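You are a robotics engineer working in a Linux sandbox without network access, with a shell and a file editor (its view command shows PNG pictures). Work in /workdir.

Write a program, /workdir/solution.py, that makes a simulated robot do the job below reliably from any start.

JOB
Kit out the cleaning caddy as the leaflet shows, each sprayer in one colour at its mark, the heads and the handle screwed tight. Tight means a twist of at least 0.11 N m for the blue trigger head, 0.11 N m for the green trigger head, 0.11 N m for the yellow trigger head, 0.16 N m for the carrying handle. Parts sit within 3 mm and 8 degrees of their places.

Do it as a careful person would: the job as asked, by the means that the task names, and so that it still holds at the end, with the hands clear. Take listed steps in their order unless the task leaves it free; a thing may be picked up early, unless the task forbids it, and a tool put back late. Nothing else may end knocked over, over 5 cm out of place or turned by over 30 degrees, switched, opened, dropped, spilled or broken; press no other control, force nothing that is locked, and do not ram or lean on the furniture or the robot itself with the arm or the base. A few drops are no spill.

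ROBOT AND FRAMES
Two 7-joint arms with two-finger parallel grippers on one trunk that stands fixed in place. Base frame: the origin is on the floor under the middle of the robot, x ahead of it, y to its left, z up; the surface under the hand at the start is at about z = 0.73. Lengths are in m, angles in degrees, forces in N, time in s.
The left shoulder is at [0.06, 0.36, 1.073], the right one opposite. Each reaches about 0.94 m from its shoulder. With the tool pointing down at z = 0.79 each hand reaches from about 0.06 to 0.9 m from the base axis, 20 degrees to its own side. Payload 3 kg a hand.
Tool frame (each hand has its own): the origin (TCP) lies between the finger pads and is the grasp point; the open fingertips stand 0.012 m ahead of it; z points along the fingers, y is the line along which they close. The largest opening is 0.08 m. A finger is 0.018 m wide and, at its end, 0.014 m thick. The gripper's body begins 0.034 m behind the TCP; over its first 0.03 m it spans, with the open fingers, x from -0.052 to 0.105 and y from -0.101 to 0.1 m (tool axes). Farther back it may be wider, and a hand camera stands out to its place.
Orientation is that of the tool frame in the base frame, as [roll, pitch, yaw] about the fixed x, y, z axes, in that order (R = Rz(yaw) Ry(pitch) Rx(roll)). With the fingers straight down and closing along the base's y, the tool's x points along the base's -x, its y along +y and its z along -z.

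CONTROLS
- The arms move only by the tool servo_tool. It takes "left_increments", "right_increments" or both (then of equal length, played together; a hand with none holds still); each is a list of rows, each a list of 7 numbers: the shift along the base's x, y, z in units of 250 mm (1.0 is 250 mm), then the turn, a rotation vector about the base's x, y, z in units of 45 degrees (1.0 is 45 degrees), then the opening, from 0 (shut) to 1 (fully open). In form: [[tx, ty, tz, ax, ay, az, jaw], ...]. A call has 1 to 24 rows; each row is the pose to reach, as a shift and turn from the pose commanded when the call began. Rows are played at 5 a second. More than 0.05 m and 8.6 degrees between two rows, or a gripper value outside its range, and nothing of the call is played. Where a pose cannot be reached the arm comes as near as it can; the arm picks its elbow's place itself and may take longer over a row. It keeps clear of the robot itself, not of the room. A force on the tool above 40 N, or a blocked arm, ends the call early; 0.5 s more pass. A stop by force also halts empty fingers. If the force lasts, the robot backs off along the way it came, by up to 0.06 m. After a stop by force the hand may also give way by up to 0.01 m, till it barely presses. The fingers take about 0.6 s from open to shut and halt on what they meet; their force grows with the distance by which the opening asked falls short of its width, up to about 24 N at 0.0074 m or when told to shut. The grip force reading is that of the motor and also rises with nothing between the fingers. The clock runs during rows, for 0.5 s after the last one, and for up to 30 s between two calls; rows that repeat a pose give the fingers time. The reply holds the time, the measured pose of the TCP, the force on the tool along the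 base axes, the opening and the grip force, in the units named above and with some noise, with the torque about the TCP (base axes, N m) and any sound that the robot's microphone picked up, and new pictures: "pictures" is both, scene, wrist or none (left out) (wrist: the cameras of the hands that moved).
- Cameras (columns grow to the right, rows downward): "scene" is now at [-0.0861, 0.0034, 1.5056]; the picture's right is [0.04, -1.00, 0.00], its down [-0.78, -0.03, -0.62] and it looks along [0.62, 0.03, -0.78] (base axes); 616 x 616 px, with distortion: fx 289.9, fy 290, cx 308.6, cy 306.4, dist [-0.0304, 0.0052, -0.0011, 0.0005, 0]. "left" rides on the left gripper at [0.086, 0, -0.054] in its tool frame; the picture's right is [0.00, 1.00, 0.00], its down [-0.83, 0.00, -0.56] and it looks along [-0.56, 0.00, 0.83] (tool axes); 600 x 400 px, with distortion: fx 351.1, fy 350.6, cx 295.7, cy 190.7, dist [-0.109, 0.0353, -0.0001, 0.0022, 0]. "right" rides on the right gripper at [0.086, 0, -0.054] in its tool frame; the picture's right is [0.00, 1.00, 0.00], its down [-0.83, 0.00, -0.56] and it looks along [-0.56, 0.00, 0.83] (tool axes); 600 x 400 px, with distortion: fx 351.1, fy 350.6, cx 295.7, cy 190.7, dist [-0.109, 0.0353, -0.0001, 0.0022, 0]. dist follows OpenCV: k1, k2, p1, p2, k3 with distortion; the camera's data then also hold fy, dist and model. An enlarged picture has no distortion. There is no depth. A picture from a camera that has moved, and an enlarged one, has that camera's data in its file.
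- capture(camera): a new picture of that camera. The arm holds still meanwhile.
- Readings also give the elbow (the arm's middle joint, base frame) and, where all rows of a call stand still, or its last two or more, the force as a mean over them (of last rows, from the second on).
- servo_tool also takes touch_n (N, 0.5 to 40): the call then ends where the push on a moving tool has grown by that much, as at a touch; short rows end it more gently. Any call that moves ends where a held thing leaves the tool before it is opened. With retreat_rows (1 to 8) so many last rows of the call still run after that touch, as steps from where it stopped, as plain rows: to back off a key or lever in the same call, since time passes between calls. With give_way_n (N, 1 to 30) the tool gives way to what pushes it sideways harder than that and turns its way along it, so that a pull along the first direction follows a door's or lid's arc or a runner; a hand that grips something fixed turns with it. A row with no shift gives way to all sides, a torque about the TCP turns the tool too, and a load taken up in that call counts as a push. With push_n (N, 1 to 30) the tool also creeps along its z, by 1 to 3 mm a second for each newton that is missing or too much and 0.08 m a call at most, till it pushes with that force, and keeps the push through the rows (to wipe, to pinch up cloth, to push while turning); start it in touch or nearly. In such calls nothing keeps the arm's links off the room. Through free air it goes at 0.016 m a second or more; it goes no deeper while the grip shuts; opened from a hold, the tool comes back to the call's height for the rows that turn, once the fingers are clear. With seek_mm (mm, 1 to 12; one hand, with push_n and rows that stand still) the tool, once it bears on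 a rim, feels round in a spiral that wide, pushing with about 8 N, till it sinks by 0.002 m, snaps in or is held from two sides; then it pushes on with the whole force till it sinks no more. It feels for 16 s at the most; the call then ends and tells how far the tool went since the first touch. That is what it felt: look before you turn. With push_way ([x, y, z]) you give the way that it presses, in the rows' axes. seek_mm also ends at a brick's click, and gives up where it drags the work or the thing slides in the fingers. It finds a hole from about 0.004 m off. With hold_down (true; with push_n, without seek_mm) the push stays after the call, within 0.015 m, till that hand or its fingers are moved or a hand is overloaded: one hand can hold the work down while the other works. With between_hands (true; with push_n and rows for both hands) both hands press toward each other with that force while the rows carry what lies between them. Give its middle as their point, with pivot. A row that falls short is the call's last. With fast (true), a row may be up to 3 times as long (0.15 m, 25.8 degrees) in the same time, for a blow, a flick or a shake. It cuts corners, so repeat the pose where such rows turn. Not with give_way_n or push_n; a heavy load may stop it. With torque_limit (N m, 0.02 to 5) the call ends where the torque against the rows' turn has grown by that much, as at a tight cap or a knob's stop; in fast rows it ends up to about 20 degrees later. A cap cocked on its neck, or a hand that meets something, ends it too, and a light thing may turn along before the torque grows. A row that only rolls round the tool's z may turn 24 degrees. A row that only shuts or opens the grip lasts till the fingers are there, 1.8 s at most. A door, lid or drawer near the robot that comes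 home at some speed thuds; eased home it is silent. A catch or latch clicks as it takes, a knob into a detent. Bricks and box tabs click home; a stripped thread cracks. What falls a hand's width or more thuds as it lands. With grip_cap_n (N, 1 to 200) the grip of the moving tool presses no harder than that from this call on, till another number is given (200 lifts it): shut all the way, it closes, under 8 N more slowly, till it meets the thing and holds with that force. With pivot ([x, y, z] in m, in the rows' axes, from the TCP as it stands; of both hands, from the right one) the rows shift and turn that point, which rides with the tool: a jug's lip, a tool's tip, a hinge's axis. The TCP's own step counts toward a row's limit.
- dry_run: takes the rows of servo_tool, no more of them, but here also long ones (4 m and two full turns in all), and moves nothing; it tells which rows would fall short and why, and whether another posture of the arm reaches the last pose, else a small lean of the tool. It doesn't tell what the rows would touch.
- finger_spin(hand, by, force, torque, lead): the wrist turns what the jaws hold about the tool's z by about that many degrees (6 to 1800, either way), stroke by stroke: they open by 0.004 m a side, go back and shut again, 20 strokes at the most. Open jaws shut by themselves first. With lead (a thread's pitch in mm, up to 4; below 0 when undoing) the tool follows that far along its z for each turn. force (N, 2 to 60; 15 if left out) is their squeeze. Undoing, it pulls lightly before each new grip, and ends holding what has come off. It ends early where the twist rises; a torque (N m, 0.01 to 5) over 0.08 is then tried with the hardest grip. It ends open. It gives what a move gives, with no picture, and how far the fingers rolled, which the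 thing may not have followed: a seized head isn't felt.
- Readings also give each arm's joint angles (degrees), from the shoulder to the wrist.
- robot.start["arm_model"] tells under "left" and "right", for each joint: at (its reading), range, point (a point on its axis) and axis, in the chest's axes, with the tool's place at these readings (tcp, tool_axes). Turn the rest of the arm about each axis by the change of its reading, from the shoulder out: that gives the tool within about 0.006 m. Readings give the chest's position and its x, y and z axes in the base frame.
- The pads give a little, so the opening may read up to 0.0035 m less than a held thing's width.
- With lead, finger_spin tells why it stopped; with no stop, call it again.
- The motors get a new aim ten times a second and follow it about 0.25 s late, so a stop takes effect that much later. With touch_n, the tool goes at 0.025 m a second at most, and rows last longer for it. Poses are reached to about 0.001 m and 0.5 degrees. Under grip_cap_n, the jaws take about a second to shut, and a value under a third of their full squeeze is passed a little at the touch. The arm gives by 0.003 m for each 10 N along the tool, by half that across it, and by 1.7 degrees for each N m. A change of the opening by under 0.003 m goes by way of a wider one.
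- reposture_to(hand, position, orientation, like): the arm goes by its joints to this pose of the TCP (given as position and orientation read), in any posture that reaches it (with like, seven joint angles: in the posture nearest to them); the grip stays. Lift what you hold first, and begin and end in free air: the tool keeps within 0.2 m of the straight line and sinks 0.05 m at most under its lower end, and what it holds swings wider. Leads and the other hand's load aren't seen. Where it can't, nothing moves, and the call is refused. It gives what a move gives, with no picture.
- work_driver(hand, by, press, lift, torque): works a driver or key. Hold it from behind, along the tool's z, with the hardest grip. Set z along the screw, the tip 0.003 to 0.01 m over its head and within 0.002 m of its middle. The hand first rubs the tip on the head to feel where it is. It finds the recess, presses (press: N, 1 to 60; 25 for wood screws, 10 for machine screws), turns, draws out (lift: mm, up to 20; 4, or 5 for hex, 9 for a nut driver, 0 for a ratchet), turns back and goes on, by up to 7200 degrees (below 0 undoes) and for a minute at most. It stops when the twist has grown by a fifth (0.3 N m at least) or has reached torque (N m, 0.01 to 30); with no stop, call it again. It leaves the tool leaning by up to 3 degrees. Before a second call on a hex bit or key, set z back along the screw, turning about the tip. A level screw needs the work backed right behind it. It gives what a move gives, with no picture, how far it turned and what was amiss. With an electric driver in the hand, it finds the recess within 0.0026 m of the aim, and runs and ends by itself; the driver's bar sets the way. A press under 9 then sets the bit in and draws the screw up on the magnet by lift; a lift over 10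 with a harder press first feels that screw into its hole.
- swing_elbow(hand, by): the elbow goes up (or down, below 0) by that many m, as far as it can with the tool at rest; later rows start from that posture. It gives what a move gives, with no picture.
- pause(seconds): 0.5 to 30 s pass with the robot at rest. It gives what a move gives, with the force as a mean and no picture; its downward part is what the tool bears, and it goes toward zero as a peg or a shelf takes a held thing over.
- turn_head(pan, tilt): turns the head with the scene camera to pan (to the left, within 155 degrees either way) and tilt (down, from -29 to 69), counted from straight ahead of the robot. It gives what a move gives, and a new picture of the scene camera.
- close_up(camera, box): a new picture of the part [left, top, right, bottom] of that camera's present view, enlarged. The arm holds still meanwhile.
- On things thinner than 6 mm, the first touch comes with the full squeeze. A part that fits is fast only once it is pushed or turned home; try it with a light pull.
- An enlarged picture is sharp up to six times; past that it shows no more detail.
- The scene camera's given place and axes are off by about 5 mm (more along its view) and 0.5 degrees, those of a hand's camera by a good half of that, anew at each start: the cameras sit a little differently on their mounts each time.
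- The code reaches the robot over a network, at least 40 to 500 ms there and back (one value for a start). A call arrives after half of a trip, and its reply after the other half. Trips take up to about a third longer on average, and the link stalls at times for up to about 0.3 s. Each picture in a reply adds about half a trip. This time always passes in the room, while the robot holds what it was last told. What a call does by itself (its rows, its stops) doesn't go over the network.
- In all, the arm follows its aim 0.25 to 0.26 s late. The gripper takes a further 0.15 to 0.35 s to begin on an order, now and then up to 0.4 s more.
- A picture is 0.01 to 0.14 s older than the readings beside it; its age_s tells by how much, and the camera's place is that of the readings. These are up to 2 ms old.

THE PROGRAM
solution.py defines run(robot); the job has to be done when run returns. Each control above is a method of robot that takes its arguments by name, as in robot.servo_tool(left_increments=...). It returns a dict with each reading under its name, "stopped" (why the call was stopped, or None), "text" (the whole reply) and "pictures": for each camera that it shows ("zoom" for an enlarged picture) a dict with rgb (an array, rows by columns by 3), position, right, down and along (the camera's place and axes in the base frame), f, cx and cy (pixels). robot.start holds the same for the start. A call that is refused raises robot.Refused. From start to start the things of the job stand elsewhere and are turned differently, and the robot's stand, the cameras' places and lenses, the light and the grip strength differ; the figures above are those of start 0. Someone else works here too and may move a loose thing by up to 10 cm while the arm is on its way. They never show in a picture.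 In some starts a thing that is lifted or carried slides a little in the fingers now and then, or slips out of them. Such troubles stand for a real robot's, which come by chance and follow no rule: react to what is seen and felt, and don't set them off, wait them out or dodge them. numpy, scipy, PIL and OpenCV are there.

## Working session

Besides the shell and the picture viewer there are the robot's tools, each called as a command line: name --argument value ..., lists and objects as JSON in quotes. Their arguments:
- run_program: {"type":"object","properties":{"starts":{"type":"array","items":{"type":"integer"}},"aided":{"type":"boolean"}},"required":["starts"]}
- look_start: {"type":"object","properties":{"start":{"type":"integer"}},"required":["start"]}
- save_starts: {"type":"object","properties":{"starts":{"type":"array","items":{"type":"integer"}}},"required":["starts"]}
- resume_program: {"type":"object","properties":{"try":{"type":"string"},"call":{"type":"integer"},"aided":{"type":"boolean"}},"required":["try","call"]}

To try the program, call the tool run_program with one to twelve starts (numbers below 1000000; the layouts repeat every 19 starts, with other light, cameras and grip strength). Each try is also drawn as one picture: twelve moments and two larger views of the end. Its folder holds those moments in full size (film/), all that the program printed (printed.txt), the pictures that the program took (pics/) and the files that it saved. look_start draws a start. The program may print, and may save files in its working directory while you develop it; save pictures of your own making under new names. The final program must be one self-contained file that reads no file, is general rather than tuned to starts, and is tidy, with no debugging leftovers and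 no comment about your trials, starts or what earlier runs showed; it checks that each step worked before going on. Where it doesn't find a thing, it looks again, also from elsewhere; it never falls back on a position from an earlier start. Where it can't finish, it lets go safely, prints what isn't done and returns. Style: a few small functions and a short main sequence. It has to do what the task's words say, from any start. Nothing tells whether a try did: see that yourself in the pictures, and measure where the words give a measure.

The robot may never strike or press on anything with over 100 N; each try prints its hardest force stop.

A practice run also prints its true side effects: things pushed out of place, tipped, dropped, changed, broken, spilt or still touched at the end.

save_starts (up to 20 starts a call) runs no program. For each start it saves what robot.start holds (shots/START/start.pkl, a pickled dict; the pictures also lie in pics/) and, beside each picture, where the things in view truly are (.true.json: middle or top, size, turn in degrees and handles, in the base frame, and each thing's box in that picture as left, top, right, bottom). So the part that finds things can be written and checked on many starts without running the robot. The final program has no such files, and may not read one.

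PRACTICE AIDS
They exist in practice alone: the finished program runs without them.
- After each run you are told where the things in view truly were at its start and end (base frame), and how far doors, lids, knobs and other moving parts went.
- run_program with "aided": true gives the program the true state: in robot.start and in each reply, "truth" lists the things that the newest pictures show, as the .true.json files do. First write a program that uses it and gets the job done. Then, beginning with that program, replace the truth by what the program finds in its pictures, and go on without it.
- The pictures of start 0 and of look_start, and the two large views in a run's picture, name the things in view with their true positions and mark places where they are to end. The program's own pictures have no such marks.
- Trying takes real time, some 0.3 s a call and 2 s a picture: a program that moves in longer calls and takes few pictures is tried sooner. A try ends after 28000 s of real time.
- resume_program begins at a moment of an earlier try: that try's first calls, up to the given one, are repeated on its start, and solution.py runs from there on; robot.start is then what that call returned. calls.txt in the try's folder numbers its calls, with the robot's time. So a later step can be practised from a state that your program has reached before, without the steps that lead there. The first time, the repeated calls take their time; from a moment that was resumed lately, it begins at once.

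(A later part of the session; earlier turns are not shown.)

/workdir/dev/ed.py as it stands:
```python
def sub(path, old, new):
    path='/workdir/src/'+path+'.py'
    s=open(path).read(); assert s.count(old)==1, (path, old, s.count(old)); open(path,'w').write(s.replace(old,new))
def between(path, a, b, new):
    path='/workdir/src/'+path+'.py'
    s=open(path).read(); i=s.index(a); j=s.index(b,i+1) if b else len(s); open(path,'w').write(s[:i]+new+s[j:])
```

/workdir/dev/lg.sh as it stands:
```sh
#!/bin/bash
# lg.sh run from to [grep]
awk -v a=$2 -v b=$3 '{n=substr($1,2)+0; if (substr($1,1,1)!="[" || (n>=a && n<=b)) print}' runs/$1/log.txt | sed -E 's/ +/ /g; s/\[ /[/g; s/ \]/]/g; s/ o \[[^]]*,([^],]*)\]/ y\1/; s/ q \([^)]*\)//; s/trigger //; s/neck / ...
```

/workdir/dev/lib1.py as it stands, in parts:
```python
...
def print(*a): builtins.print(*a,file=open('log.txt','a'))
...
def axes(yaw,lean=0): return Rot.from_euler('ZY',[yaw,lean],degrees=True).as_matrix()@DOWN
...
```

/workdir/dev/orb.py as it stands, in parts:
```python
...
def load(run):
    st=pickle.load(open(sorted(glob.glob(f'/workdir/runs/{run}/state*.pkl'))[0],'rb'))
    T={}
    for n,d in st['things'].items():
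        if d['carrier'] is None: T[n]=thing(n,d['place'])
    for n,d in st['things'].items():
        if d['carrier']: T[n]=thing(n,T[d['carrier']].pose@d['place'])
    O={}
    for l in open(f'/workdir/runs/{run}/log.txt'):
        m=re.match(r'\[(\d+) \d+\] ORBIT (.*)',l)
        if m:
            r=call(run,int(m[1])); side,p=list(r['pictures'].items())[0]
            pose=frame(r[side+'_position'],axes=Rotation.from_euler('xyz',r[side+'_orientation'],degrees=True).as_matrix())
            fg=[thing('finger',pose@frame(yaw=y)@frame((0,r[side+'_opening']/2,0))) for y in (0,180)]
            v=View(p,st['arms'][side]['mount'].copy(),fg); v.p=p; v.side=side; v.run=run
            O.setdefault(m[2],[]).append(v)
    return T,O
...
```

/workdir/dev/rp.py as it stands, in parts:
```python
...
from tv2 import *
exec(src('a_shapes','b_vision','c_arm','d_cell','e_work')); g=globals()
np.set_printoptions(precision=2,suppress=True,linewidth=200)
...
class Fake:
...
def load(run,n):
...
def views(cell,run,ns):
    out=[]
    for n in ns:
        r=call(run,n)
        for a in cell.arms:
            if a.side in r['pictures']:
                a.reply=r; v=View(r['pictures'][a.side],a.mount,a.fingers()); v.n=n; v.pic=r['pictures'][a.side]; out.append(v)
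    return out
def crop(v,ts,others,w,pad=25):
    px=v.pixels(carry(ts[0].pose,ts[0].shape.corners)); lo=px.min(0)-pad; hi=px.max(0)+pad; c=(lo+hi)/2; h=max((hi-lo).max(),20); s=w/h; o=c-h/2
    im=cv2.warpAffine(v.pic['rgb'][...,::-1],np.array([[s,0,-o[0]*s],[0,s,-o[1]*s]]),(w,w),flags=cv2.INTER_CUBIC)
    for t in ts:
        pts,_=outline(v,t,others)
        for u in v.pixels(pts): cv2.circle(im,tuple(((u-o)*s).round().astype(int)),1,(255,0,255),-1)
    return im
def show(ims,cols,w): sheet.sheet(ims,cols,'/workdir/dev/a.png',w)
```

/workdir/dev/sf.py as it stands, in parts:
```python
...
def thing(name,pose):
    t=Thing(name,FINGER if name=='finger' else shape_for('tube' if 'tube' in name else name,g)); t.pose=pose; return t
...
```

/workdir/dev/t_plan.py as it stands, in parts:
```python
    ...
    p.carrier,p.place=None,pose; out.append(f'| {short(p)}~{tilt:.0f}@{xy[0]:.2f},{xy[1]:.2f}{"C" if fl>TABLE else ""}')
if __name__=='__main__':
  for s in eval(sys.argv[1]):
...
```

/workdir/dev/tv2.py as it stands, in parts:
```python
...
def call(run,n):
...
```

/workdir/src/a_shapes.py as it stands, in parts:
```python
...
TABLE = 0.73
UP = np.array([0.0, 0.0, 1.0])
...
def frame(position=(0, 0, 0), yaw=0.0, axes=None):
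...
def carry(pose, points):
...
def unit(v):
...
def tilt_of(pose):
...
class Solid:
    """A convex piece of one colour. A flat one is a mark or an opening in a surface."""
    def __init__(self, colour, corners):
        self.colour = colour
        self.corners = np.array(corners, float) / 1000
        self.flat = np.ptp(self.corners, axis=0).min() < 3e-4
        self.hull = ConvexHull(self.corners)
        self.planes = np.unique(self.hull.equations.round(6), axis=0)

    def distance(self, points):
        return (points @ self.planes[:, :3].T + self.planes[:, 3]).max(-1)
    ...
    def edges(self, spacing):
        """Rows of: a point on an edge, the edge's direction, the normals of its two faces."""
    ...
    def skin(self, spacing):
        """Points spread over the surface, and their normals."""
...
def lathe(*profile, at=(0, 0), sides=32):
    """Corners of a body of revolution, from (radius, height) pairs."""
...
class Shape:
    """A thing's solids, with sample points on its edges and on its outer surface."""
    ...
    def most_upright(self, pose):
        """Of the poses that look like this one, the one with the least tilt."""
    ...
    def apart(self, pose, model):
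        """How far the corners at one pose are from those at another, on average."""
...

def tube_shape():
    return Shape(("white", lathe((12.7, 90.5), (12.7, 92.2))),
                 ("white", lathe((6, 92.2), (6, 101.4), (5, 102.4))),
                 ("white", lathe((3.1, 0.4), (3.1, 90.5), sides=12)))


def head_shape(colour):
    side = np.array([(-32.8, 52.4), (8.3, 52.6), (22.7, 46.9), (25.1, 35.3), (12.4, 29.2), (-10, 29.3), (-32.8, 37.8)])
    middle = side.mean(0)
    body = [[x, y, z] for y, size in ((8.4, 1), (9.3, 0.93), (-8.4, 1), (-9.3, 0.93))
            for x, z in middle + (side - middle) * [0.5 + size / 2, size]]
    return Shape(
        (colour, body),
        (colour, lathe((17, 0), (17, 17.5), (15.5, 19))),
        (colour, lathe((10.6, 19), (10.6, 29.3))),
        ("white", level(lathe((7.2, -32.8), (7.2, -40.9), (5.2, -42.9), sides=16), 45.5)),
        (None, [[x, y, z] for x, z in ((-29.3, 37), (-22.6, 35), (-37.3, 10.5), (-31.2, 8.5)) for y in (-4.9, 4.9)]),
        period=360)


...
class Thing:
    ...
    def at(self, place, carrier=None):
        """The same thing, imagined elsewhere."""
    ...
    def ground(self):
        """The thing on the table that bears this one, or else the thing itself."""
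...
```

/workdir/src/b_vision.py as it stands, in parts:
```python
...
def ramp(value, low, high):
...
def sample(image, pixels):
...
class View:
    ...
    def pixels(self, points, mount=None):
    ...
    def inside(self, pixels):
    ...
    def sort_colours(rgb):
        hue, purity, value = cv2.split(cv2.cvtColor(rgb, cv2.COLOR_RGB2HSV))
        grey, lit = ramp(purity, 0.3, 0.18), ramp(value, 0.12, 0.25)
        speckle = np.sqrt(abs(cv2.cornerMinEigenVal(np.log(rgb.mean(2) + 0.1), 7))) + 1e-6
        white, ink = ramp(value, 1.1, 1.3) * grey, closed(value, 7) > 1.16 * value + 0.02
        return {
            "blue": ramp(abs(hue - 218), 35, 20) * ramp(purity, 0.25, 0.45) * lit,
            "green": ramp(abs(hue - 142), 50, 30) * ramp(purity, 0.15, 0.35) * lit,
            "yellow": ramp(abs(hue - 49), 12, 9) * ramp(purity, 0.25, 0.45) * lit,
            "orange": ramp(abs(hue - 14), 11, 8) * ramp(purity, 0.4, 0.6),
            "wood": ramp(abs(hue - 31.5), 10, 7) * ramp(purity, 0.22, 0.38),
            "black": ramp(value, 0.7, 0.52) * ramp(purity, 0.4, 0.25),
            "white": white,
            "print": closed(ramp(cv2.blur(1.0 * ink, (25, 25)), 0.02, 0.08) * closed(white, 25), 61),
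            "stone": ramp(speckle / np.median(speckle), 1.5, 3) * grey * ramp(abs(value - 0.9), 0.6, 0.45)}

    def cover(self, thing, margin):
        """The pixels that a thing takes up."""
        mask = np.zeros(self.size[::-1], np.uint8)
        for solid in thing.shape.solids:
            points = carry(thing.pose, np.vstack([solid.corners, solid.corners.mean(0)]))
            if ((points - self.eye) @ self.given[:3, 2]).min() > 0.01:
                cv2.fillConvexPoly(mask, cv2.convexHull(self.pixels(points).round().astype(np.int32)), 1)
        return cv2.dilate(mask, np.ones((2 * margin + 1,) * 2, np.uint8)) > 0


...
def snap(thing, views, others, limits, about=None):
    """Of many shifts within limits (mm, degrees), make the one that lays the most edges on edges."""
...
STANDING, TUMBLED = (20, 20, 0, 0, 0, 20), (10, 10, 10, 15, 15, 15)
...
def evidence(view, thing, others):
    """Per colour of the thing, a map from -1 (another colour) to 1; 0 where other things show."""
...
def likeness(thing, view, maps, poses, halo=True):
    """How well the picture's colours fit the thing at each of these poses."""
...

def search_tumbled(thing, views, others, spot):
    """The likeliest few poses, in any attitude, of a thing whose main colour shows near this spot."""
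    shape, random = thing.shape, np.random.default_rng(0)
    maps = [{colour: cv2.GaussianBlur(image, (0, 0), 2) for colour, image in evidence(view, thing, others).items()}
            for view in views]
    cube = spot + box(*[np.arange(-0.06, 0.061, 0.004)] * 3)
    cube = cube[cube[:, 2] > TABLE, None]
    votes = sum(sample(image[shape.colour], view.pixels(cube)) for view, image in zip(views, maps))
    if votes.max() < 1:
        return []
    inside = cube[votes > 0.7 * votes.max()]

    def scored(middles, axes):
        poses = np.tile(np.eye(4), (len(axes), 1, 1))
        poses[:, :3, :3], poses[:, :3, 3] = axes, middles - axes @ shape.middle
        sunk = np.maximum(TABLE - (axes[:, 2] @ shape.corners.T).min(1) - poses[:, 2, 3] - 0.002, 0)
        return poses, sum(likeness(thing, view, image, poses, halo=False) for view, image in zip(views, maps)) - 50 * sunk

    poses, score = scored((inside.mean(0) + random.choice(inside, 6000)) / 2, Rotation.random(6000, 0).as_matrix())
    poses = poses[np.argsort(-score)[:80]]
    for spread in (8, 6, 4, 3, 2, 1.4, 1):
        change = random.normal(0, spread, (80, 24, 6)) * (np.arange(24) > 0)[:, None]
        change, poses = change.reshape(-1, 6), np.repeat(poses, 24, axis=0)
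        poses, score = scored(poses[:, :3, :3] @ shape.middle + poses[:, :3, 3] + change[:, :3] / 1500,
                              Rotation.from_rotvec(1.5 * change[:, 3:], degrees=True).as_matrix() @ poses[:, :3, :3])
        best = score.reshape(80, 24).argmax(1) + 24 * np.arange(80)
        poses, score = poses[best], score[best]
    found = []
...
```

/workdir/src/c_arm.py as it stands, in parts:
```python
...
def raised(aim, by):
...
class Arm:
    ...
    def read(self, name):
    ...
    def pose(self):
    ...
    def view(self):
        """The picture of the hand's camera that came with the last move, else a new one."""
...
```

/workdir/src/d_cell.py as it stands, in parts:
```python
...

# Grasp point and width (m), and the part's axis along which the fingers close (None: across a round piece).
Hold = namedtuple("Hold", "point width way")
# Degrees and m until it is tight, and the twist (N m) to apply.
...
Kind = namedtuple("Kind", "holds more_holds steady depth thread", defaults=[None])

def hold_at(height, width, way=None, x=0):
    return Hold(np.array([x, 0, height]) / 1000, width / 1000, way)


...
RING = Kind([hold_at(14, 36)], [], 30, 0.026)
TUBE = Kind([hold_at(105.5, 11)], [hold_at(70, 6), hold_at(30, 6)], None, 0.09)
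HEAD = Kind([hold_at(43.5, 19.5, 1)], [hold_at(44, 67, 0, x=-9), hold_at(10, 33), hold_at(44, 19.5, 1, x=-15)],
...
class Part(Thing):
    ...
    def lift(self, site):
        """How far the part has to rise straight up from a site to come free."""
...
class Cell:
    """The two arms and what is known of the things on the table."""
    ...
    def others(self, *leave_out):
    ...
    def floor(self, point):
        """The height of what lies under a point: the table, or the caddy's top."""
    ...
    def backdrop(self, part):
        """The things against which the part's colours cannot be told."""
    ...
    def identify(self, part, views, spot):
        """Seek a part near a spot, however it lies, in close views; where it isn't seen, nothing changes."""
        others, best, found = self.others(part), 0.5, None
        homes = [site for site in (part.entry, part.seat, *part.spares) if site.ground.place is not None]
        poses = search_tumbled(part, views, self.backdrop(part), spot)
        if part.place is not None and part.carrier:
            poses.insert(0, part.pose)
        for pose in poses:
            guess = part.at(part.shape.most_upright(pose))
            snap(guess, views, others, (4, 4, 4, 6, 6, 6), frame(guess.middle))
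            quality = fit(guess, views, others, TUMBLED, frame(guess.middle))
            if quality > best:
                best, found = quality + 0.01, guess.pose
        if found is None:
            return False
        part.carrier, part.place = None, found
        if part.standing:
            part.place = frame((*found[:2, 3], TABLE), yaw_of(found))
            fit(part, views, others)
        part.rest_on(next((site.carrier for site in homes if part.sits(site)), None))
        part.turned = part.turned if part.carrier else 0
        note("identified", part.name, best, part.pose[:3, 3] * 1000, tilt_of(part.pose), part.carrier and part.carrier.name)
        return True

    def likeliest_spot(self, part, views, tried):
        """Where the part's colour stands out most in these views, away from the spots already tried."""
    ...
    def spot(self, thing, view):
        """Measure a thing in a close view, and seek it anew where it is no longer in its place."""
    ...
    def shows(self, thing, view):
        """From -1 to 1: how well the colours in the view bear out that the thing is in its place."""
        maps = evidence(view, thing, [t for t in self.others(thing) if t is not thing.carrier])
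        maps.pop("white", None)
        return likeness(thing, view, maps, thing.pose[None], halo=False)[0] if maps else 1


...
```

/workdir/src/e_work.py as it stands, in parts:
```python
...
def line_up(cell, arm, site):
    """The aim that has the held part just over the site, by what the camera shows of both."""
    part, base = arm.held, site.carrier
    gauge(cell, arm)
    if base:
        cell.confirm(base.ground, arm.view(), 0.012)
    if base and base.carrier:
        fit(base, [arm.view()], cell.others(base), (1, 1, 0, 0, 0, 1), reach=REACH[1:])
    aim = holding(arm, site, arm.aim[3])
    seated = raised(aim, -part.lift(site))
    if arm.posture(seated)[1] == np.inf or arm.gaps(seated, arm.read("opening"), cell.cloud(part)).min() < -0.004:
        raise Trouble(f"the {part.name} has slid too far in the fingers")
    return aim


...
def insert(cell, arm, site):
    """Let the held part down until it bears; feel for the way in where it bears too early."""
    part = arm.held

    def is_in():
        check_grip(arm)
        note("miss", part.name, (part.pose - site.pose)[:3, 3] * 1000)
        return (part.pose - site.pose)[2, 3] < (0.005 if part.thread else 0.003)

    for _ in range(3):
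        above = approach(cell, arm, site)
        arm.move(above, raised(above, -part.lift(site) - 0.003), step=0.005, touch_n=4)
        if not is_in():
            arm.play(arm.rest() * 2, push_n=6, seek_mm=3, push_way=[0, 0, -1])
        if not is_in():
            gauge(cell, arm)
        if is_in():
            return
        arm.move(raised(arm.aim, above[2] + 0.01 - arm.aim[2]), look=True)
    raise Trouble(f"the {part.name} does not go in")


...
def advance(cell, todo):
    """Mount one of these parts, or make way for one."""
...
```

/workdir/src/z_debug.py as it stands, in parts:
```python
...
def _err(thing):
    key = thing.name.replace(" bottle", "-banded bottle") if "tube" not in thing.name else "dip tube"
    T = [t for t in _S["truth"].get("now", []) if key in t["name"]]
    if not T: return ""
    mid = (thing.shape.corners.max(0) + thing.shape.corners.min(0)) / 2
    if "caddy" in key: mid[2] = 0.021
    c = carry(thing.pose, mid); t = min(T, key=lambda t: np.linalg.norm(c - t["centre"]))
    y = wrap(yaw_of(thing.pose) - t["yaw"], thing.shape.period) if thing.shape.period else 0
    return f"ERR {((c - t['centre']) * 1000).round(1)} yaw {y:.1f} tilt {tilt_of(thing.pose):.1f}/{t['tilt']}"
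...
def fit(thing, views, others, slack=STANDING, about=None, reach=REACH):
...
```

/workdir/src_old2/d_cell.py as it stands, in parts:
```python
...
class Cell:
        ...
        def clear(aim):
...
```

View /workdir/dev/a.png

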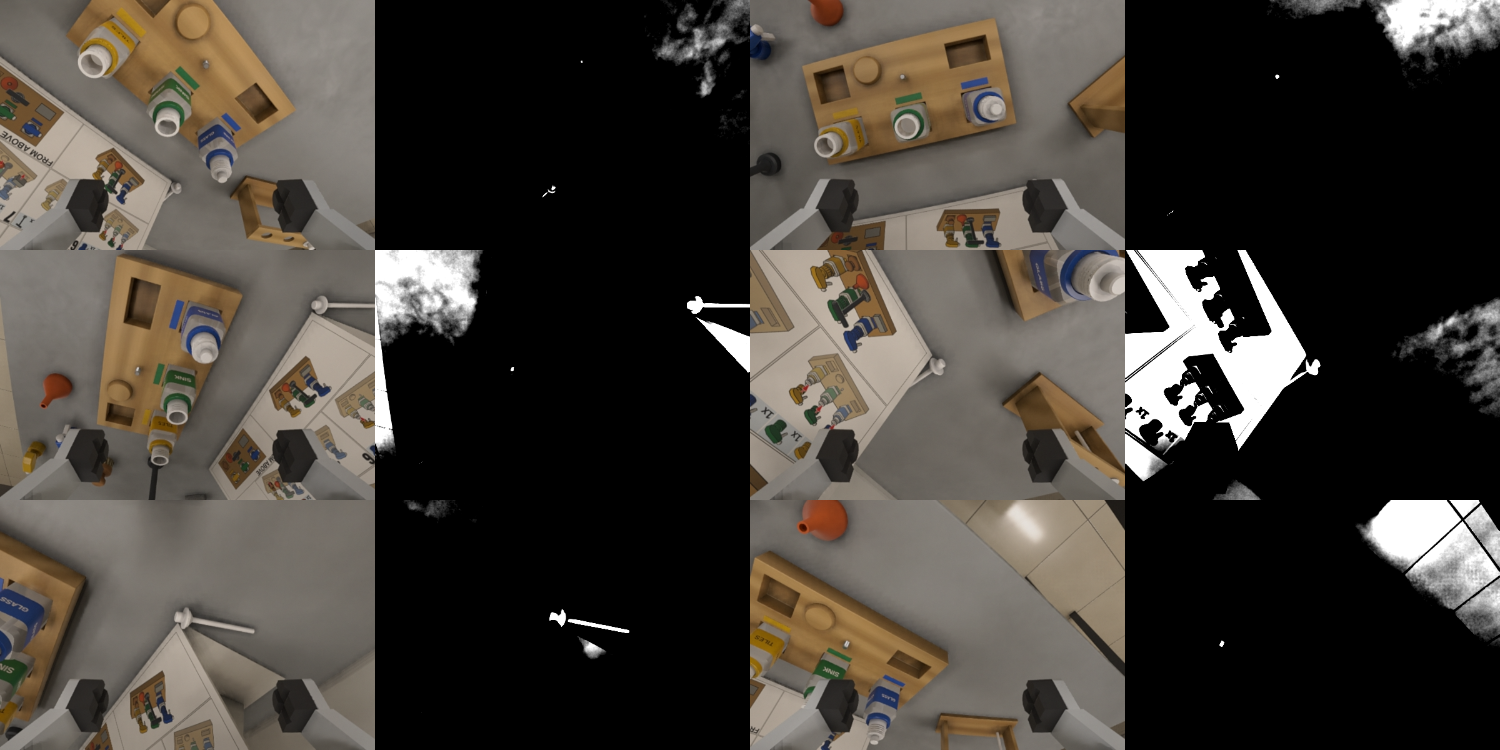

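```bash
cd /workdir; W=130 dev/lg.sh 021_start109 32 40 "fit" | awk '++n[$1]<=8'; W=130 dev/lg.sh 021_start106 94 94 "fit"; cat > dev/x.py <<'E'
from rp import *
run='021_start109'; cell=load(run,25); p=cell.by['blue bottle']; V=views(cell,run,range(33,37)); t=p.at(frame((0.33,0.277,TABLE),8)); O=cell.others(p)
print(fit(t,V,O),[round(fit(t.at(t.pose),[v],O),2) for v in V]); ims=[crop(v,[t],O,300) for v in V]
run='021_start106'; cell=load(run,87); p=cell.by['dip tube of the blue bottle']; V=views(cell,run,range(91,95)); t=p.spares[0]; O=cell.others(p)
for tb in cell.tubes: print(tb.name,tb.pose[:3,3],tb.spares[0].pose[:3,3])
print([round(fit(t.at(t.pose),[v],O),2) for v in V]); ims+=[crop(v,[t],O,300) for v in V]
show(ims,4,300)
E
cd dev; python x.py
```

```text
0.7991620302200317 [0.82, 0.85]
dip tube of the blue bottle [0.45 0.07 0.87] [0.48 0.14 0.75]
dip tube of the green bottle [0.48 0.19 0.75] [0.48 0.19 0.75]
dip tube of the yellow bottle [0.48 0.24 0.75] [0.48 0.24 0.75]
[0.87, 0.94, 0.82, 0.91]
```

View /workdir/dev/a.png

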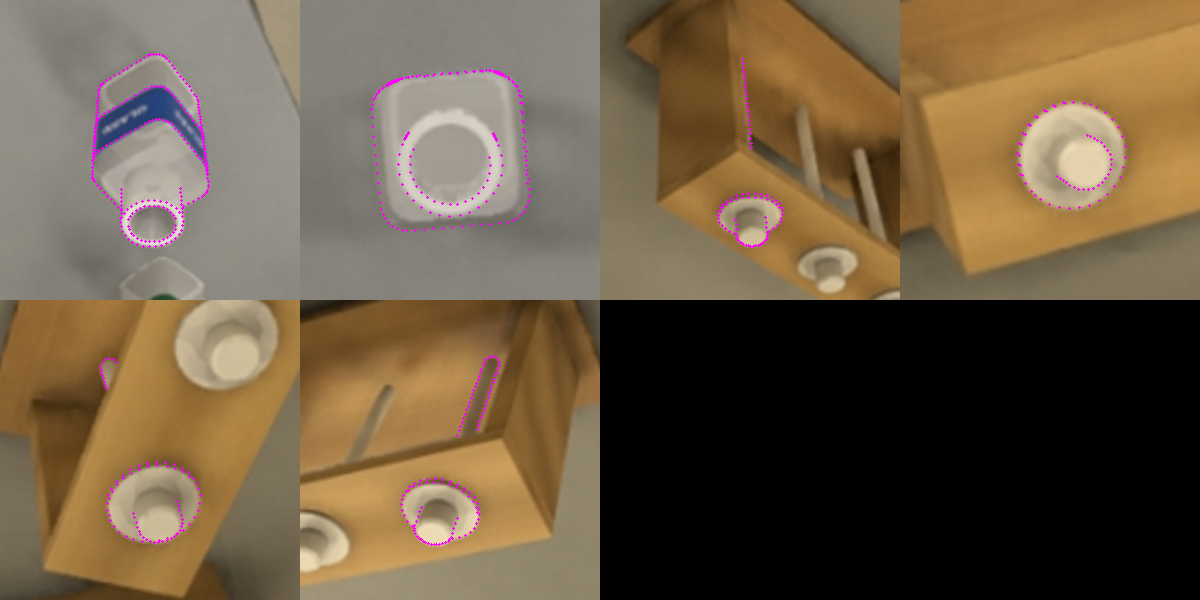

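```bash
cd /workdir; for r in 020_start101 019_start16 019_start17; do echo == $r; n=$(grep -m1 "left the tool" runs/$r/log.txt | sed -E 's/^\[([0-9]+) .*/\1/'); W=200 dev/lg.sh $r $((n-1)) $n " L | R "; python - <<E
import sys; sys.path.insert(0,'dev')
from tv2 import *
r=call('$r',$n); k=r['args'][1]; t=np.array(k.get('left_increments') or k.get('right_increments')); print((t[:,:3]*250).round().astype(int).tolist(), (t[:,5]*45).round().astype(int).tolist()); print([l for l in r['text'].split('\n') if 'sound' in l or 'thud' in l])
E
done; W=160 dev/lg.sh 020_start101 135 156 "^[^ ]* [^ ]* (L|R|plan|ident)" | awk 'NR<=13' | cut -c1-150
```

```text
== 020_start101
[123 368] R 2 p [0.3742,-0.526,0.7729] y104.5 F [-0.1,0.4,0.1] w 19.8 
[124 372] R 24 p [0.4011,-0.4095,0.9664] y149.7 F [-0.4,0.1,0.7] w 0.0 16 (right hand): the held thing left the tool; the commanded pose (heard: thud)
[[0, 0, 24], [0, 0, 24], [0, 0, 58], [0, 0, 91], [0, 0, 125], [0, 0, 158], [0, 0, 192], [0, 0, 192], [4, 19, 192], [9, 38, 192], [13, 58, 192], [18, 77, 192], [22, 96, 192], [27, 115, 192], [31, 135, 192], [36, 154, 192], [40, 173, 192], [45, 192, 192], [49, 211, 192], [54, 231, 192], [58, 250, 192], [63, 269, 192], [67, 288, 192], [72, 307, 192]] [0, 0, 0, 0, 0, 0, 0, 0, 7, 15, 22, 30, 37, 45, 52, 59, 67, 74, 82, 89, 97, 104, 111, 119]
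['heard: thud']
== 019_start16
[109 363] R 2 p [0.4029,-0.4542,0.7738] y-134.5 F [0.4,-1.3,0.3] w 19.5 
[110 368] R 22 p [0.6052,-0.0882,0.9379] y-56.3 F [0.0,1.4,-1.5] w 0.0 20 (right hand): the held thing left the tool; the commanded pose 
[[0, 0, 8], [0, 0, 8], [0, 0, 47], [0, 0, 87], [0, 0, 126], [0, 0, 165], [0, 0, 165], [18, 33, 165], [37, 65, 165], [55, 98, 165], [73, 131, 165], [92, 164, 165], [110, 196, 165], [128, 229, 165], [147, 262, 165], [165, 294, 165], [183, 327, 165], [202, 360, 165], [220, 393, 165], [220, 393, 165], [220, 393, 153], [220, 393, 153]] [0, 0, 0, 0, 0, 0, 0, 7, 14, 21, 28, 35, 42, 49, 56, 63, 70, 77, 84, 84, 84, 84]
[]
== 019_start17
[29 96] L 2 p [0.6752,0.1742,0.8226] y-167.7 F [0.7,0.6,-0.1] w 26.4 
[30 98] L 21 p [0.6597,0.1608,0.967] y-168.0 F [-1.2,-1.4,0.0] w 0.0 9 (left hand): the held thing left the tool; the commanded pose i 
[[0, 0, 8], [0, 0, 8], [0, 0, 42], [0, 0, 77], [0, 0, 111], [0, 0, 145], [0, 0, 145], [-27, -24, 145], [-54, -48, 145], [-81, -73, 145], [-107, -97, 145], [-134, -121, 145], [-161, -145, 145], [-188, -169, 145], [-215, -194, 145], [-242, -218, 145], [-268, -242, 145], [-268, -242, 145], [-268, -242, 105], [-268, -242, 66], [-268, -242, 66]] [0, 0, 0, 0, 0, 0, 0, -1, -2, -3, -4, -4, -5, -6, -7, -8, -9, -9, -9, -9, -9]
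[]
[135 409] R 5 p [0.363,-0.5523,0.9284] y-48.4 F [0.2,-0.6,0.2] w 79.9 
[135 409] identified green head 0.77 [267.14 -522.45 749.35] 100.96 None
[135 409] plan green head right 12.15 0.07 [0.31 -0.51 0.75 22.15 44.] [0.32 -0.44 0.78 80.65 -44.96] 100.96 12.00 None
[136 417] R 24 p [0.3424,-0.5013,1.0102] y-157.6 F [-0.4,0.2,0.0] w 79.9 
[137 419] R 7 p [0.3414,-0.5015,0.7787] y-157.6 F [-0.5,-0.4,-0.3] w 79.9 
[138 422] R 12 t6 p [0.3137,-0.5122,0.7467] y-157.6 F [0.4,0.2,-1.1] w 79.9 
[139 424] R 2 p [0.3138,-0.5134,0.7466] y-157.6 F [0.6,-0.3,0.0] w 67.6 
[140 430] R 24 p [0.3114,-0.4985,1.0283] y-104.3 F [0.3,0.1,0.1] w 66.7 
[141 433] R 14 p [0.3171,-0.4618,0.8249] y-99.3 F [-1.2,-0.8,-0.5] w 66.7 
[142 437] R 16 t3 p [0.3189,-0.444,0.7811] y-93.3 F [0.1,-0.2,1.4] w 66.7 16 (right hand): the force on the tool changed by as much as was 
[143 439] R 2 p [0.3189,-0.444,0.7811] y-93.4 F [-0.1,0.0,-0.3] w 80.0 
[144 440] R 6 p [0.3174,-0.473,0.8148] y-93.4 F [-0.4,-0.3,0.0] w 80.0 
[145 446] R 24 p [0.3275,-0.4602,1.0709] y-178.0 F [0.3,0.1,0.1] w 80.0 
```

```bash
cd /workdir; python - <<'E'
import sys; sys.path.insert(0,'dev')
from ed import *
sub('a_shapes','''        self.planes = np.unique(self.hull.equations.round(6), axis=0)
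''','''        self.planes = np.unique(self.hull.equations.round(6), axis=0)
        self.rim = np.vstack([self.corners, self.edges(0.02)[:, 0]])
''')
sub('b_vision','''            points = carry(thing.pose, np.vstack([solid.corners, solid.corners.mean(0)]))
            if ((points - self.eye) @ self.given[:3, 2]).min() > 0.01:
''','''            points = carry(thing.pose, solid.rim)
            points = points[(points - self.eye) @ self.given[:3, 2] > 0.01]
            if len(points):
''')
sub('b_vision','''        white, ink =''','''        relief = rgb.min(2) / (cv2.morphologyEx(rgb.min(2), cv2.MORPH_OPEN, np.ones((51, 51), np.uint8)) + 0.05)
        white, ink =''')
sub('b_vision','''            "white": white,
''','''            "white": white,
            "pale": ramp(relief, 1.1, 1.3) * ramp(purity, 0.4, 0.25) * ramp(value, 0.8, 1),
''')
between('a_shapes','def tube_shape():','def head_shape','''def tube_shape():
    return Shape(("pale", lathe((12.7, 90.5), (12.7, 92.2))),
                 ("pale", lathe((6, 92.2), (6, 101.4), (5, 102.4))),
                 ("pale", lathe((3.1, 0.4), (3.1, 90.5), sides=12)))


''')
sub('d_cell','''        maps.pop("white", None)
''','''        maps = {colour: image for colour, image in maps.items() if colour not in ("white", "pale")}
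''')
E
cat > dev/x.py <<'E'
from rp import *
ims=[]
for run,n,name,ns in (('021_start104',81,'dip tube of the green bottle',(85,87,121,123)),('021_start105',72,'dip tube of the blue bottle',(76,77,82,83)),('021_start108',101,'dip tube of the yellow bottle',(104,105,110,111))):
    cell=load(run,n); p=cell.by[name]; V=views(cell,run,ns)
    for v in V[:3]:
        m=evidence(v,p,cell.backdrop(p))['pale']
        ims.append(cv2.resize(np.hstack([v.pic['rgb'][...,::-1],np.repeat((127*(m+1)).astype(np.uint8)[...,None],3,2)]),(540,180)))
cv2.imwrite('/workdir/dev/a.png',np.vstack([np.hstack(ims[i:i+3]) for i in range(0,len(ims)-2,3)]))
E
cd dev; python x.py
```

```text
(no output)
```

View /workdir/dev/a.png

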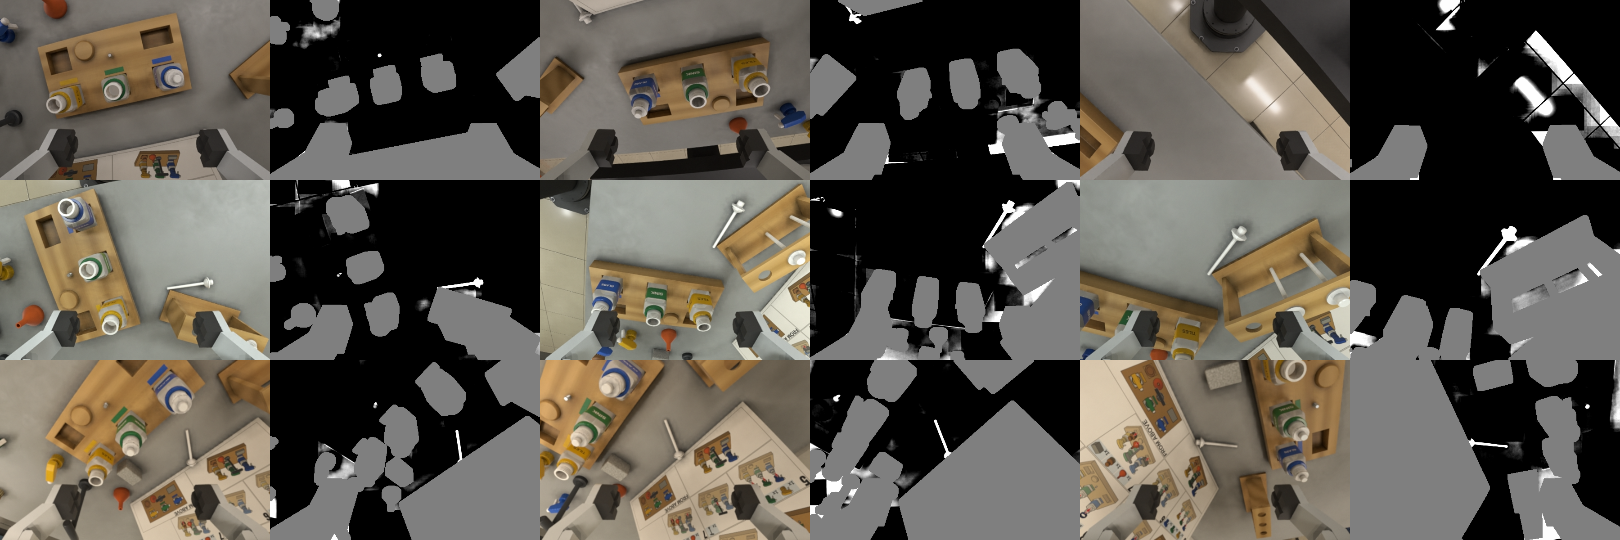

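```bash
cd /workdir; python - <<'E'
import sys; sys.path.insert(0,'dev')
from ed import *
sub('b_vision','''        relief = rgb.min(2) / (cv2.morphologyEx(rgb.min(2), cv2.MORPH_OPEN, np.ones((51, 51), np.uint8)) + 0.05)
''','''        relief = rgb[..., 1] / (cv2.morphologyEx(rgb[..., 1], cv2.MORPH_OPEN, np.ones((51, 51), np.uint8)) + 0.05)
''')
sub('b_vision','''    votes = sum(sample(image[shape.colour], view.pixels(cube)) for view, image in zip(views, maps))
    if votes.max() < 1:
''','''    votes = sum(np.maximum(sample(image[shape.colour], view.pixels(cube)), -0.3) for view, image in zip(views, maps))
    if votes.max() < 0.8:
''')
sub('d_cell','''# Grasp point and width (m), and the part's axis along which the fingers close (None: across a round piece).
Hold = namedtuple("Hold", "point width way")''','''# Grasp point and width (m), the part's axis along which the fingers close (None: across a round piece),
# and how far (m) short of its seat the fingers have to let the part go.
Hold = namedtuple("Hold", "point width way short")''')
sub('d_cell','''def hold_at(height, width, way=None, x=0):
    return Hold(np.array([x, 0, height]) / 1000, width / 1000, way)''','''def hold_at(height, width, way=None, x=0, short=0):
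    return Hold(np.array([x, 0, height]) / 1000, width / 1000, way, short / 1000)''')
sub('d_cell','TUBE = Kind([hold_at(105.5, 11)], [hold_at(70, 6), hold_at(30, 6)], None, 0.09)','TUBE = Kind([hold_at(105.5, 11), hold_at(91, 24.5, short=18)], [hold_at(z, 6) for z in (70, 45, 20)], None, 0.09)')
sub('e_work','''    seated = raised(aim, -part.lift(site))''','''    seated = raised(aim, part.hold.short - part.lift(site))''')
sub('e_work','''        return (part.pose - site.pose)[2, 3] < (0.005 if part.thread else 0.003)''','''        return (part.pose - site.pose)[2, 3] - part.hold.short < (0.005 if part.thread else 0.003)''')
sub('e_work','raised(above, -part.lift(site) - 0.003), step','raised(above, part.hold.short - part.lift(site) - 0.003), step')
between('d_cell','''        others, best, found = self.others(part), 0.5, None''','''        if found is None:''','''        others, best, found = self.others(part), 0.5, None
        homes = [site for site in (part.entry, part.seat, *part.spares) if site.ground.place is not None]
        poses = [site.pose for site in homes if np.linalg.norm((site.middle - spot)[:2]) < 0.15]
        poses += search_tumbled(part, views, self.backdrop(part), spot)
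        for pose in poses:
            guess = part.at(part.shape.most_upright(pose))
            snap(guess, views, others, (4, 4, 4, 6, 6, 6), frame(guess.middle))
            quality = fit(guess, views, others, TUMBLED, frame(guess.middle))
            if quality > best:
                best, found = quality + 0.01, guess.pose
''')
E
cat > dev/t_find.py <<'E'
from rp import *
import re
def cases(runs):
    for run in runs:
        L=open(f'/workdir/runs/{run}/log.txt').read()
        for m in re.finditer(r'\[(\d+) \d+\] HARNESS (.*?) \d+ \d+ \[',L): yield run,int(m[1])+2,m[2]
def truth(run,ns,p):
    key=p.name.replace(" bottle","-banded bottle") if "tube" not in p.name else "dip tube"
    return [t for n in ns for t in call(run,n).get('truth',[]) if key in t['name']]
_fit=fit; Q=[]
def fit(t,*a,**k):
    q=_fit(t,*a,**k); Q.append((round(q,2),t.pose)); return q
if __name__=='__main__':
  ims=[]
  for run,n,name in cases(sys.argv[1:]):
    cell=load(run,n); p=cell.by[name]; ns=[k for k in range(n+1,n+26) if os.path.exists(f'/workdir/runs/{run}/call{k:04d}.pkl')]
    end=[int(m[1]) for m in re.finditer(r'\[(\d+) \d+\] identified',open(f'/workdir/runs/{run}/log.txt').read()) if int(m[1])>n][:1]
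    V=views(cell,run,[k for k in ns if not end or k<=end[0]]); last=p.middle; spot=np.r_[last[:2],cell.floor(last)+0.02]; tried=[]
    for k in range(3):
        # the four recorded views that are aimed nearest to the spot
        close=V[:4] if k==0 else sorted(V,key=lambda v:np.linalg.norm(np.cross(v.given[:3,2],spot-v.eye)))[:4]
        Q.clear(); t0=time.process_time(); ok=cell.identify(p,close,spot); tried.append(spot)
        print(run[9:],name[-14:],k,spot,ok,[q for q,_ in Q],f'{time.process_time()-t0:.1f}s',end=' ')
        if ok: print(p.middle,round(tilt_of(p.pose)),p.carrier and p.carrier.name); ims.append(crop(close[0],[p],cell.others(p),200)); break
        print(); spot=cell.likeliest_spot(p,V[:4*k+4],tried)
        if spot is None: break
  show(ims,8,200)
E
cd dev; sed -i '1s/^/import os\n/' t_find.py; python t_find.py $(cd ../runs; ls -d 021_*)
```

```text
104 e green bottle 0 [0.6  0.04 0.78] False [] 0.5s 
104 e green bottle 1 [0.74 0.18 0.74] True [] 2.9s [0.77 0.19 0.74] 84 None
105 he blue bottle 0 [0.6  0.04 0.75] False [] 0.7s 
105 he blue bottle 1 [0.66 0.13 0.74] True [] 3.0s [0.67 0.17 0.74] 84 None
106 reen neck ring 0 [0.34 0.1  0.75] True [] 3.3s [0.32 0.12 0.73] 0 None
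106 he blue bottle 0 [0.45 0.07 0.75] True [] 0.3s [0.48 0.14 0.81] 0 rack
107 yellow bottle 0 [0.72 0.07 0.78] False [] 4.2s 
107 yellow bottle 1 [0.73 0.11 0.77] False [] 4.1s 
107 yellow bottle 2 [0.72 0.15 0.74] True [] 4.3s [0.72 0.11 0.81] 0 None
107 llow neck ring 0 [0.54 0.22 0.75] False [] 3.1s 
107 llow neck ring 1 [0.46 0.29 0.74] True [] 3.3s [0.45 0.3  0.73] 0 None
108 yellow bottle 0 [ 0.51 -0.12  0.78] False [] 4.1s 
108 yellow bottle 1 [ 0.56 -0.06  0.74] True [] 4.3s [ 0.56 -0.06  0.78] 0 None
108  yellow bottle 0 [ 0.51 -0.07  0.78] False [] 0.5s 
108  yellow bottle 1 [0.61 0.01 0.74] True [] 3.0s [ 0.65 -0.02  0.74] 85 None
109 blue bottle 0 [0.41 0.19 0.75] False [] 3.9s 
109 blue bottle 1 [0.34 0.28 0.74] False [] 3.7s 
109 blue bottle 2 [0.33 0.24 0.8 ] False [] 3.7s 
110 yellow bottle 0 [0.41 0.16 0.75] True [] 4.1s [0.41 0.23 0.78] 0 None
110 blue neck ring 0 [0.49 0.15 0.75] True [] 3.2s [0.45 0.22 0.73] 0 None
111 green bottle 0 [ 0.62 -0.06  0.78] False [] 4.1s 
111 green bottle 1 [ 0.7  -0.03  0.77] True [] 4.0s [ 0.72 -0.03  0.75] 90 None
```

View /workdir/dev/a.png

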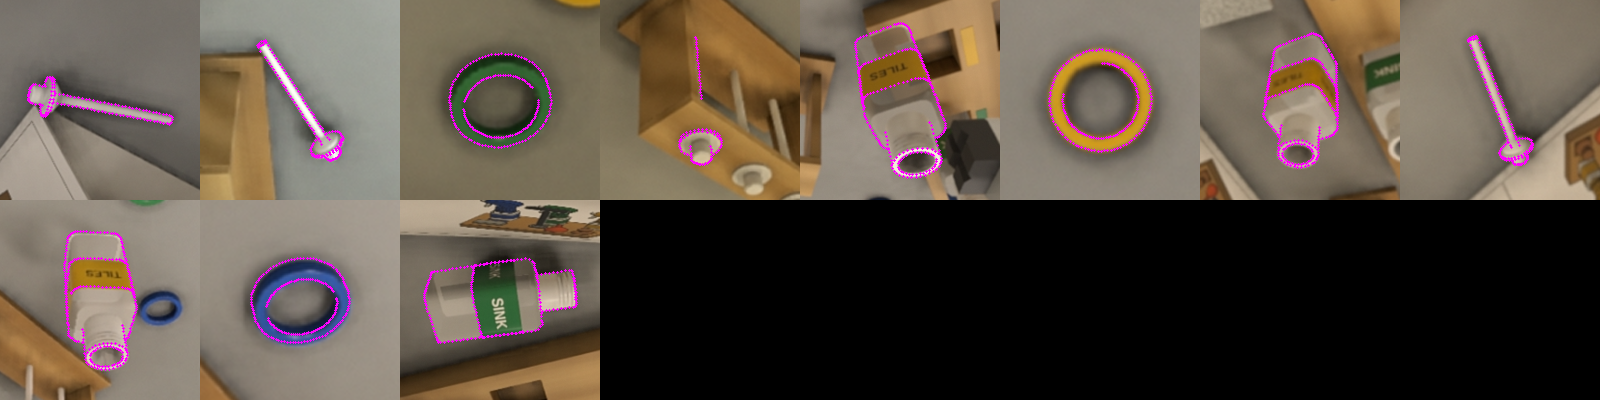

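```bash
cd /workdir/dev; cat > x.py <<'E'
from rp import *
for run,n,name,ns,true in (('021_start109',25,'blue bottle',range(29,33),frame((0.33,0.277,TABLE),8)),('021_start109',25,'blue bottle',range(33,39),frame((0.33,0.277,TABLE),8)),('021_start107',40,'yellow bottle',range(43,48),frame((0.7243,0.110,0.76),25))):
    cell=load(run,n); p=cell.by[name]; V=views(cell,run,ns)[:4]; O=cell.others(p); t=p.at(true); print(run,len(V),'true fit',fit(t,V,O,TUMBLED,frame(t.middle)))
    maps=[evidence(v,p,cell.backdrop(p)) for v in V]
    sc=lambda pose:[round(float(sum(likeness(p,v,{c:m[c]},pose[None],halo=False)[0] for v,m in zip(V,maps))),2) for c in maps[0]]
    print('true',sc(t.pose))
    for pose in search_tumbled(p,V,cell.backdrop(p),t.middle):
        g=p.at(pose); snap(g,V,O,(4,4,4,6,6,6),frame(g.middle)); q=fit(g,V,O,TUMBLED,frame(g.middle))
        print('  ',sc(pose),round(tilt_of(pose)),round(p.shape.apart(pose,t.pose)*1000),'->',round(q,2),round(p.shape.apart(g.pose,t.pose)*1000))
E
python x.py
```

```text
021_start109 4 true fit 0.7303699254989624
true [1.06, 2.07]
   [0.9, 1.88] 2 4 -> 0.73 0
   [0.15, 1.7] 7 10 -> 0.47 4
   [0.55, 0.14] 4 10 -> 0.73 0
   [-0.47, 1.82] 19 16 -> 0.26 12
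   [0.22, -0.06] 20 15 -> 0.21 14
   [-0.37, 0.98] 18 14 -> 0.31 8
   [-0.56, 1.32] 16 11 -> 0.32 12
   [-0.55, 0.21] 20 18 -> 0.29 13
021_start109 3 true fit 0.7080855965614319
true [0.84, 1.57]
   [0.61, 1.1] 0 5 -> 0.71 0
   [-1.06, 0.63] 44 27 -> 0.19 25
   [-0.93, -0.16] 114 68 -> 0.15 67
   [-1.13, -0.15] 50 29 -> 0.14 28
   [-1.23, -0.13] 56 32 -> 0.18 28
   [-1.2, 0.07] 55 33 -> 0.17 33
   [-1.37, -0.05] 54 30 -> 0.16 29
   [-1.13, -0.32] 96 66 -> 0.16 68
021_start107 4 true fit 0.6458157300949097
true [2.12, 1.64]
   [0.77, -0.46] 71 64 -> 0.13 68
   [0.61, -0.1] 58 55 -> 0.18 50
   [0.33, 0.1] 33 30 -> 0.26 25
   [0.86, -0.93] 84 76 -> 0.14 75
   [0.34, -0.4] 66 63 -> 0.2 67
   [0.67, -0.76] 100 84 -> 0.14 92
   [0.13, -0.0] 124 76 -> 0.14 74
   [0.16, -0.15] 64 61 -> 0.18 58
```

```bash
cd /workdir; python - <<'E'
import sys; sys.path.insert(0,'dev')
from ed import *
sub('b_vision','''def search_tumbled(thing, views, others, spot):
    """The likeliest few poses, in any attitude, of a thing whose main colour shows near this spot."""''','''def resting(shape, count, random):
    """Random attitudes in which the shape lies on a face of its hull."""
    down = random.choice(Solid(None, 1000 * shape.corners).skin(0.002)[1], count)
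    tip = unit(np.cross(UP, down) + 1e-9) * np.arccos(np.clip(-down[:, 2:], -1, 1))
    return (Rotation.from_rotvec(random.uniform(0, 2 * np.pi, (count, 1)) * UP) * Rotation.from_rotvec(tip)).as_matrix()


def search_tumbled(thing, views, others, spot):
    """The likeliest few poses, lying flat or in any attitude, of a thing whose main colour shows near this spot."""''')
sub('b_vision','''    poses, score = scored((inside.mean(0) + random.choice(inside, 6000)) / 2, Rotation.random(6000, 0).as_matrix())
''','''    axes = np.vstack([resting(shape, 12000, random), Rotation.random(6000, 0).as_matrix()])
    middles = random.choice(inside, len(axes)) + random.normal(0, 0.007, (len(axes), 3))
    floors = TABLE + random.choice([0, 0, 0.03], 12000)
    middles[:12000, 2] = floors - (axes[:12000, 2] @ (shape.corners - shape.middle).T).min(1)
    poses, score = scored(middles, axes)
''')
E
cd dev; python t_find.py $(cd ../runs; ls -d 021_*) | cut -c1-120; python x.py | head -24 | tail -6
```

```text
104 e green bottle 0 [0.6  0.04 0.78] False [] 0.5s 
104 e green bottle 1 [0.74 0.18 0.74] True [] 3.2s [0.77 0.19 0.74] 84 None
105 he blue bottle 0 [0.6  0.04 0.75] False [] 0.7s 
105 he blue bottle 1 [0.66 0.13 0.74] True [] 3.3s [0.67 0.17 0.74] 84 None
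106 reen neck ring 0 [0.34 0.1  0.75] True [] 1.7s [0.32 0.12 0.73] 0 None
106 he blue bottle 0 [0.45 0.07 0.75] True [] 0.2s [0.48 0.14 0.81] 0 rack
107 yellow bottle 0 [0.72 0.07 0.78] True [] 3.4s [0.73 0.11 0.81] 0 None
107 llow neck ring 0 [0.54 0.22 0.75] True [] 3.7s [0.45 0.3  0.73] 0 None
108 yellow bottle 0 [ 0.51 -0.12  0.78] True [] 3.5s [ 0.56 -0.06  0.78] 0 None
108  yellow bottle 0 [ 0.51 -0.07  0.78] False [] 0.5s 
108  yellow bottle 1 [0.61 0.01 0.74] True [] 3.2s [ 0.65 -0.02  0.74] 85 None
109 blue bottle 0 [0.41 0.19 0.75] True [] 4.5s [0.33 0.28 0.78] 0 None
110 yellow bottle 0 [0.41 0.16 0.75] True [] 4.4s [0.41 0.23 0.78] 0 None
110 blue neck ring 0 [0.49 0.15 0.75] True [] 2.3s [0.45 0.22 0.73] 0 None
111 green bottle 0 [ 0.62 -0.06  0.78] True [] 5.0s [ 0.72 -0.03  0.75] 89 None
   [0.68, 1.18] 1 9 -> 0.7 0
021_start107 4 true fit 0.6458157300949097
true [2.12, 1.64]
   [2.11, 2.73] 1 1 -> 0.64 0
   [1.69, 2.3] 4 10 -> 0.56 1
   [1.16, 2.77] 4 8 -> 0.64 0
```

```bash
cd /workdir; cat > dev/t_case.py <<'E'
import os,sys,re; sys.path.insert(0,'/workdir/dev'); os.chdir('/workdir')
import rp, t_find, t_plan, pickle, numpy as np, time
from rp import views
T=t_plan
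def located(run,n,name):
    f=f'/workdir/dev/case_{run}_{n}.pkl'
    if not os.path.exists(f):
        cell=rp.load(run,n); p=cell.by[name]; ns=[k for k in range(n+1,n+26) if os.path.exists(f'/workdir/runs/{run}/call{k:04d}.pkl')]
        end=[int(m[1]) for m in re.finditer(r'\[(\d+) \d+\] identified',open(f'/workdir/runs/{run}/log.txt').read()) if int(m[1])>n][:1]
        V=views(cell,run,[k for k in ns if not end or k<=end[0]]); last=p.middle; spot=np.r_[last[:2],cell.floor(last)+0.02]; tried=[]
        for k in range(3):
            close=V[:4] if k==0 else sorted(V,key=lambda v:np.linalg.norm(np.cross(v.given[:3,2],spot-v.eye)))[:4]
            if cell.identify(p,close,spot): break
            tried.append(spot); spot=cell.likeliest_spot(p,V[:4*k+4],tried)
        pickle.dump({t.name:(t.place,t.carrier and t.carrier.name) for t in cell.loose+cell.tubes},open(f,'wb'))
    cell=T.Cell(T.Fake(pickle.load(open(f'/workdir/runs/{run}/call0000.pkl','rb')))); by={t.name:t for t in cell.loose+cell.tubes}; by[None]=None
    for k,(place,c) in pickle.load(open(f,'rb')).items(): by[k].place,by[k].carrier=place,by[c]
    return cell,by[name]
if __name__=='__main__':
  for run,n,name in t_find.cases(sys.argv[1:]):
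    cell,p=located(run,n,name); T.out=[]; todo=[p]; t0=time.process_time()
    if not p.fallen: continue
    try:
        for k in range(8):
            if todo: T.advance(cell,todo)
    except T.Impasse as e: T.out.append('FAIL '+str(e))
    print(run,name[-14:],f'{time.process_time()-t0:.0f}s',' '.join(T.out),flush=True)
E
sed -i 's/^exec(src(.a_shapes.,.b_vision.,.c_arm.,.d_cell.,.e_work.)); g=globals()$/exec(src("a_shapes","b_vision","c_arm","d_cell","e_work")); g=globals()/' dev/t_plan.py; python dev/t_case.py 021_start104 021_start105 021_start108 021_start111; python dev/tv2.py 021_start111 "[39,40,41,42]" 4 400
```

```text
021_start104 e green bottle 1s FAIL there is no room to grasp the dip tube of the green bottle
021_start105 he blue bottle 1s FAIL there is no room to grasp the dip tube of the blue bottle
021_start108  yellow bottle 104s VIA-pum:l2 VIA-rac:l0 FAIL there is no room to grasp the dip tube of the yellow bottle
021_start111 green bottle 1s FAIL there is no room to grasp the green bottle
```

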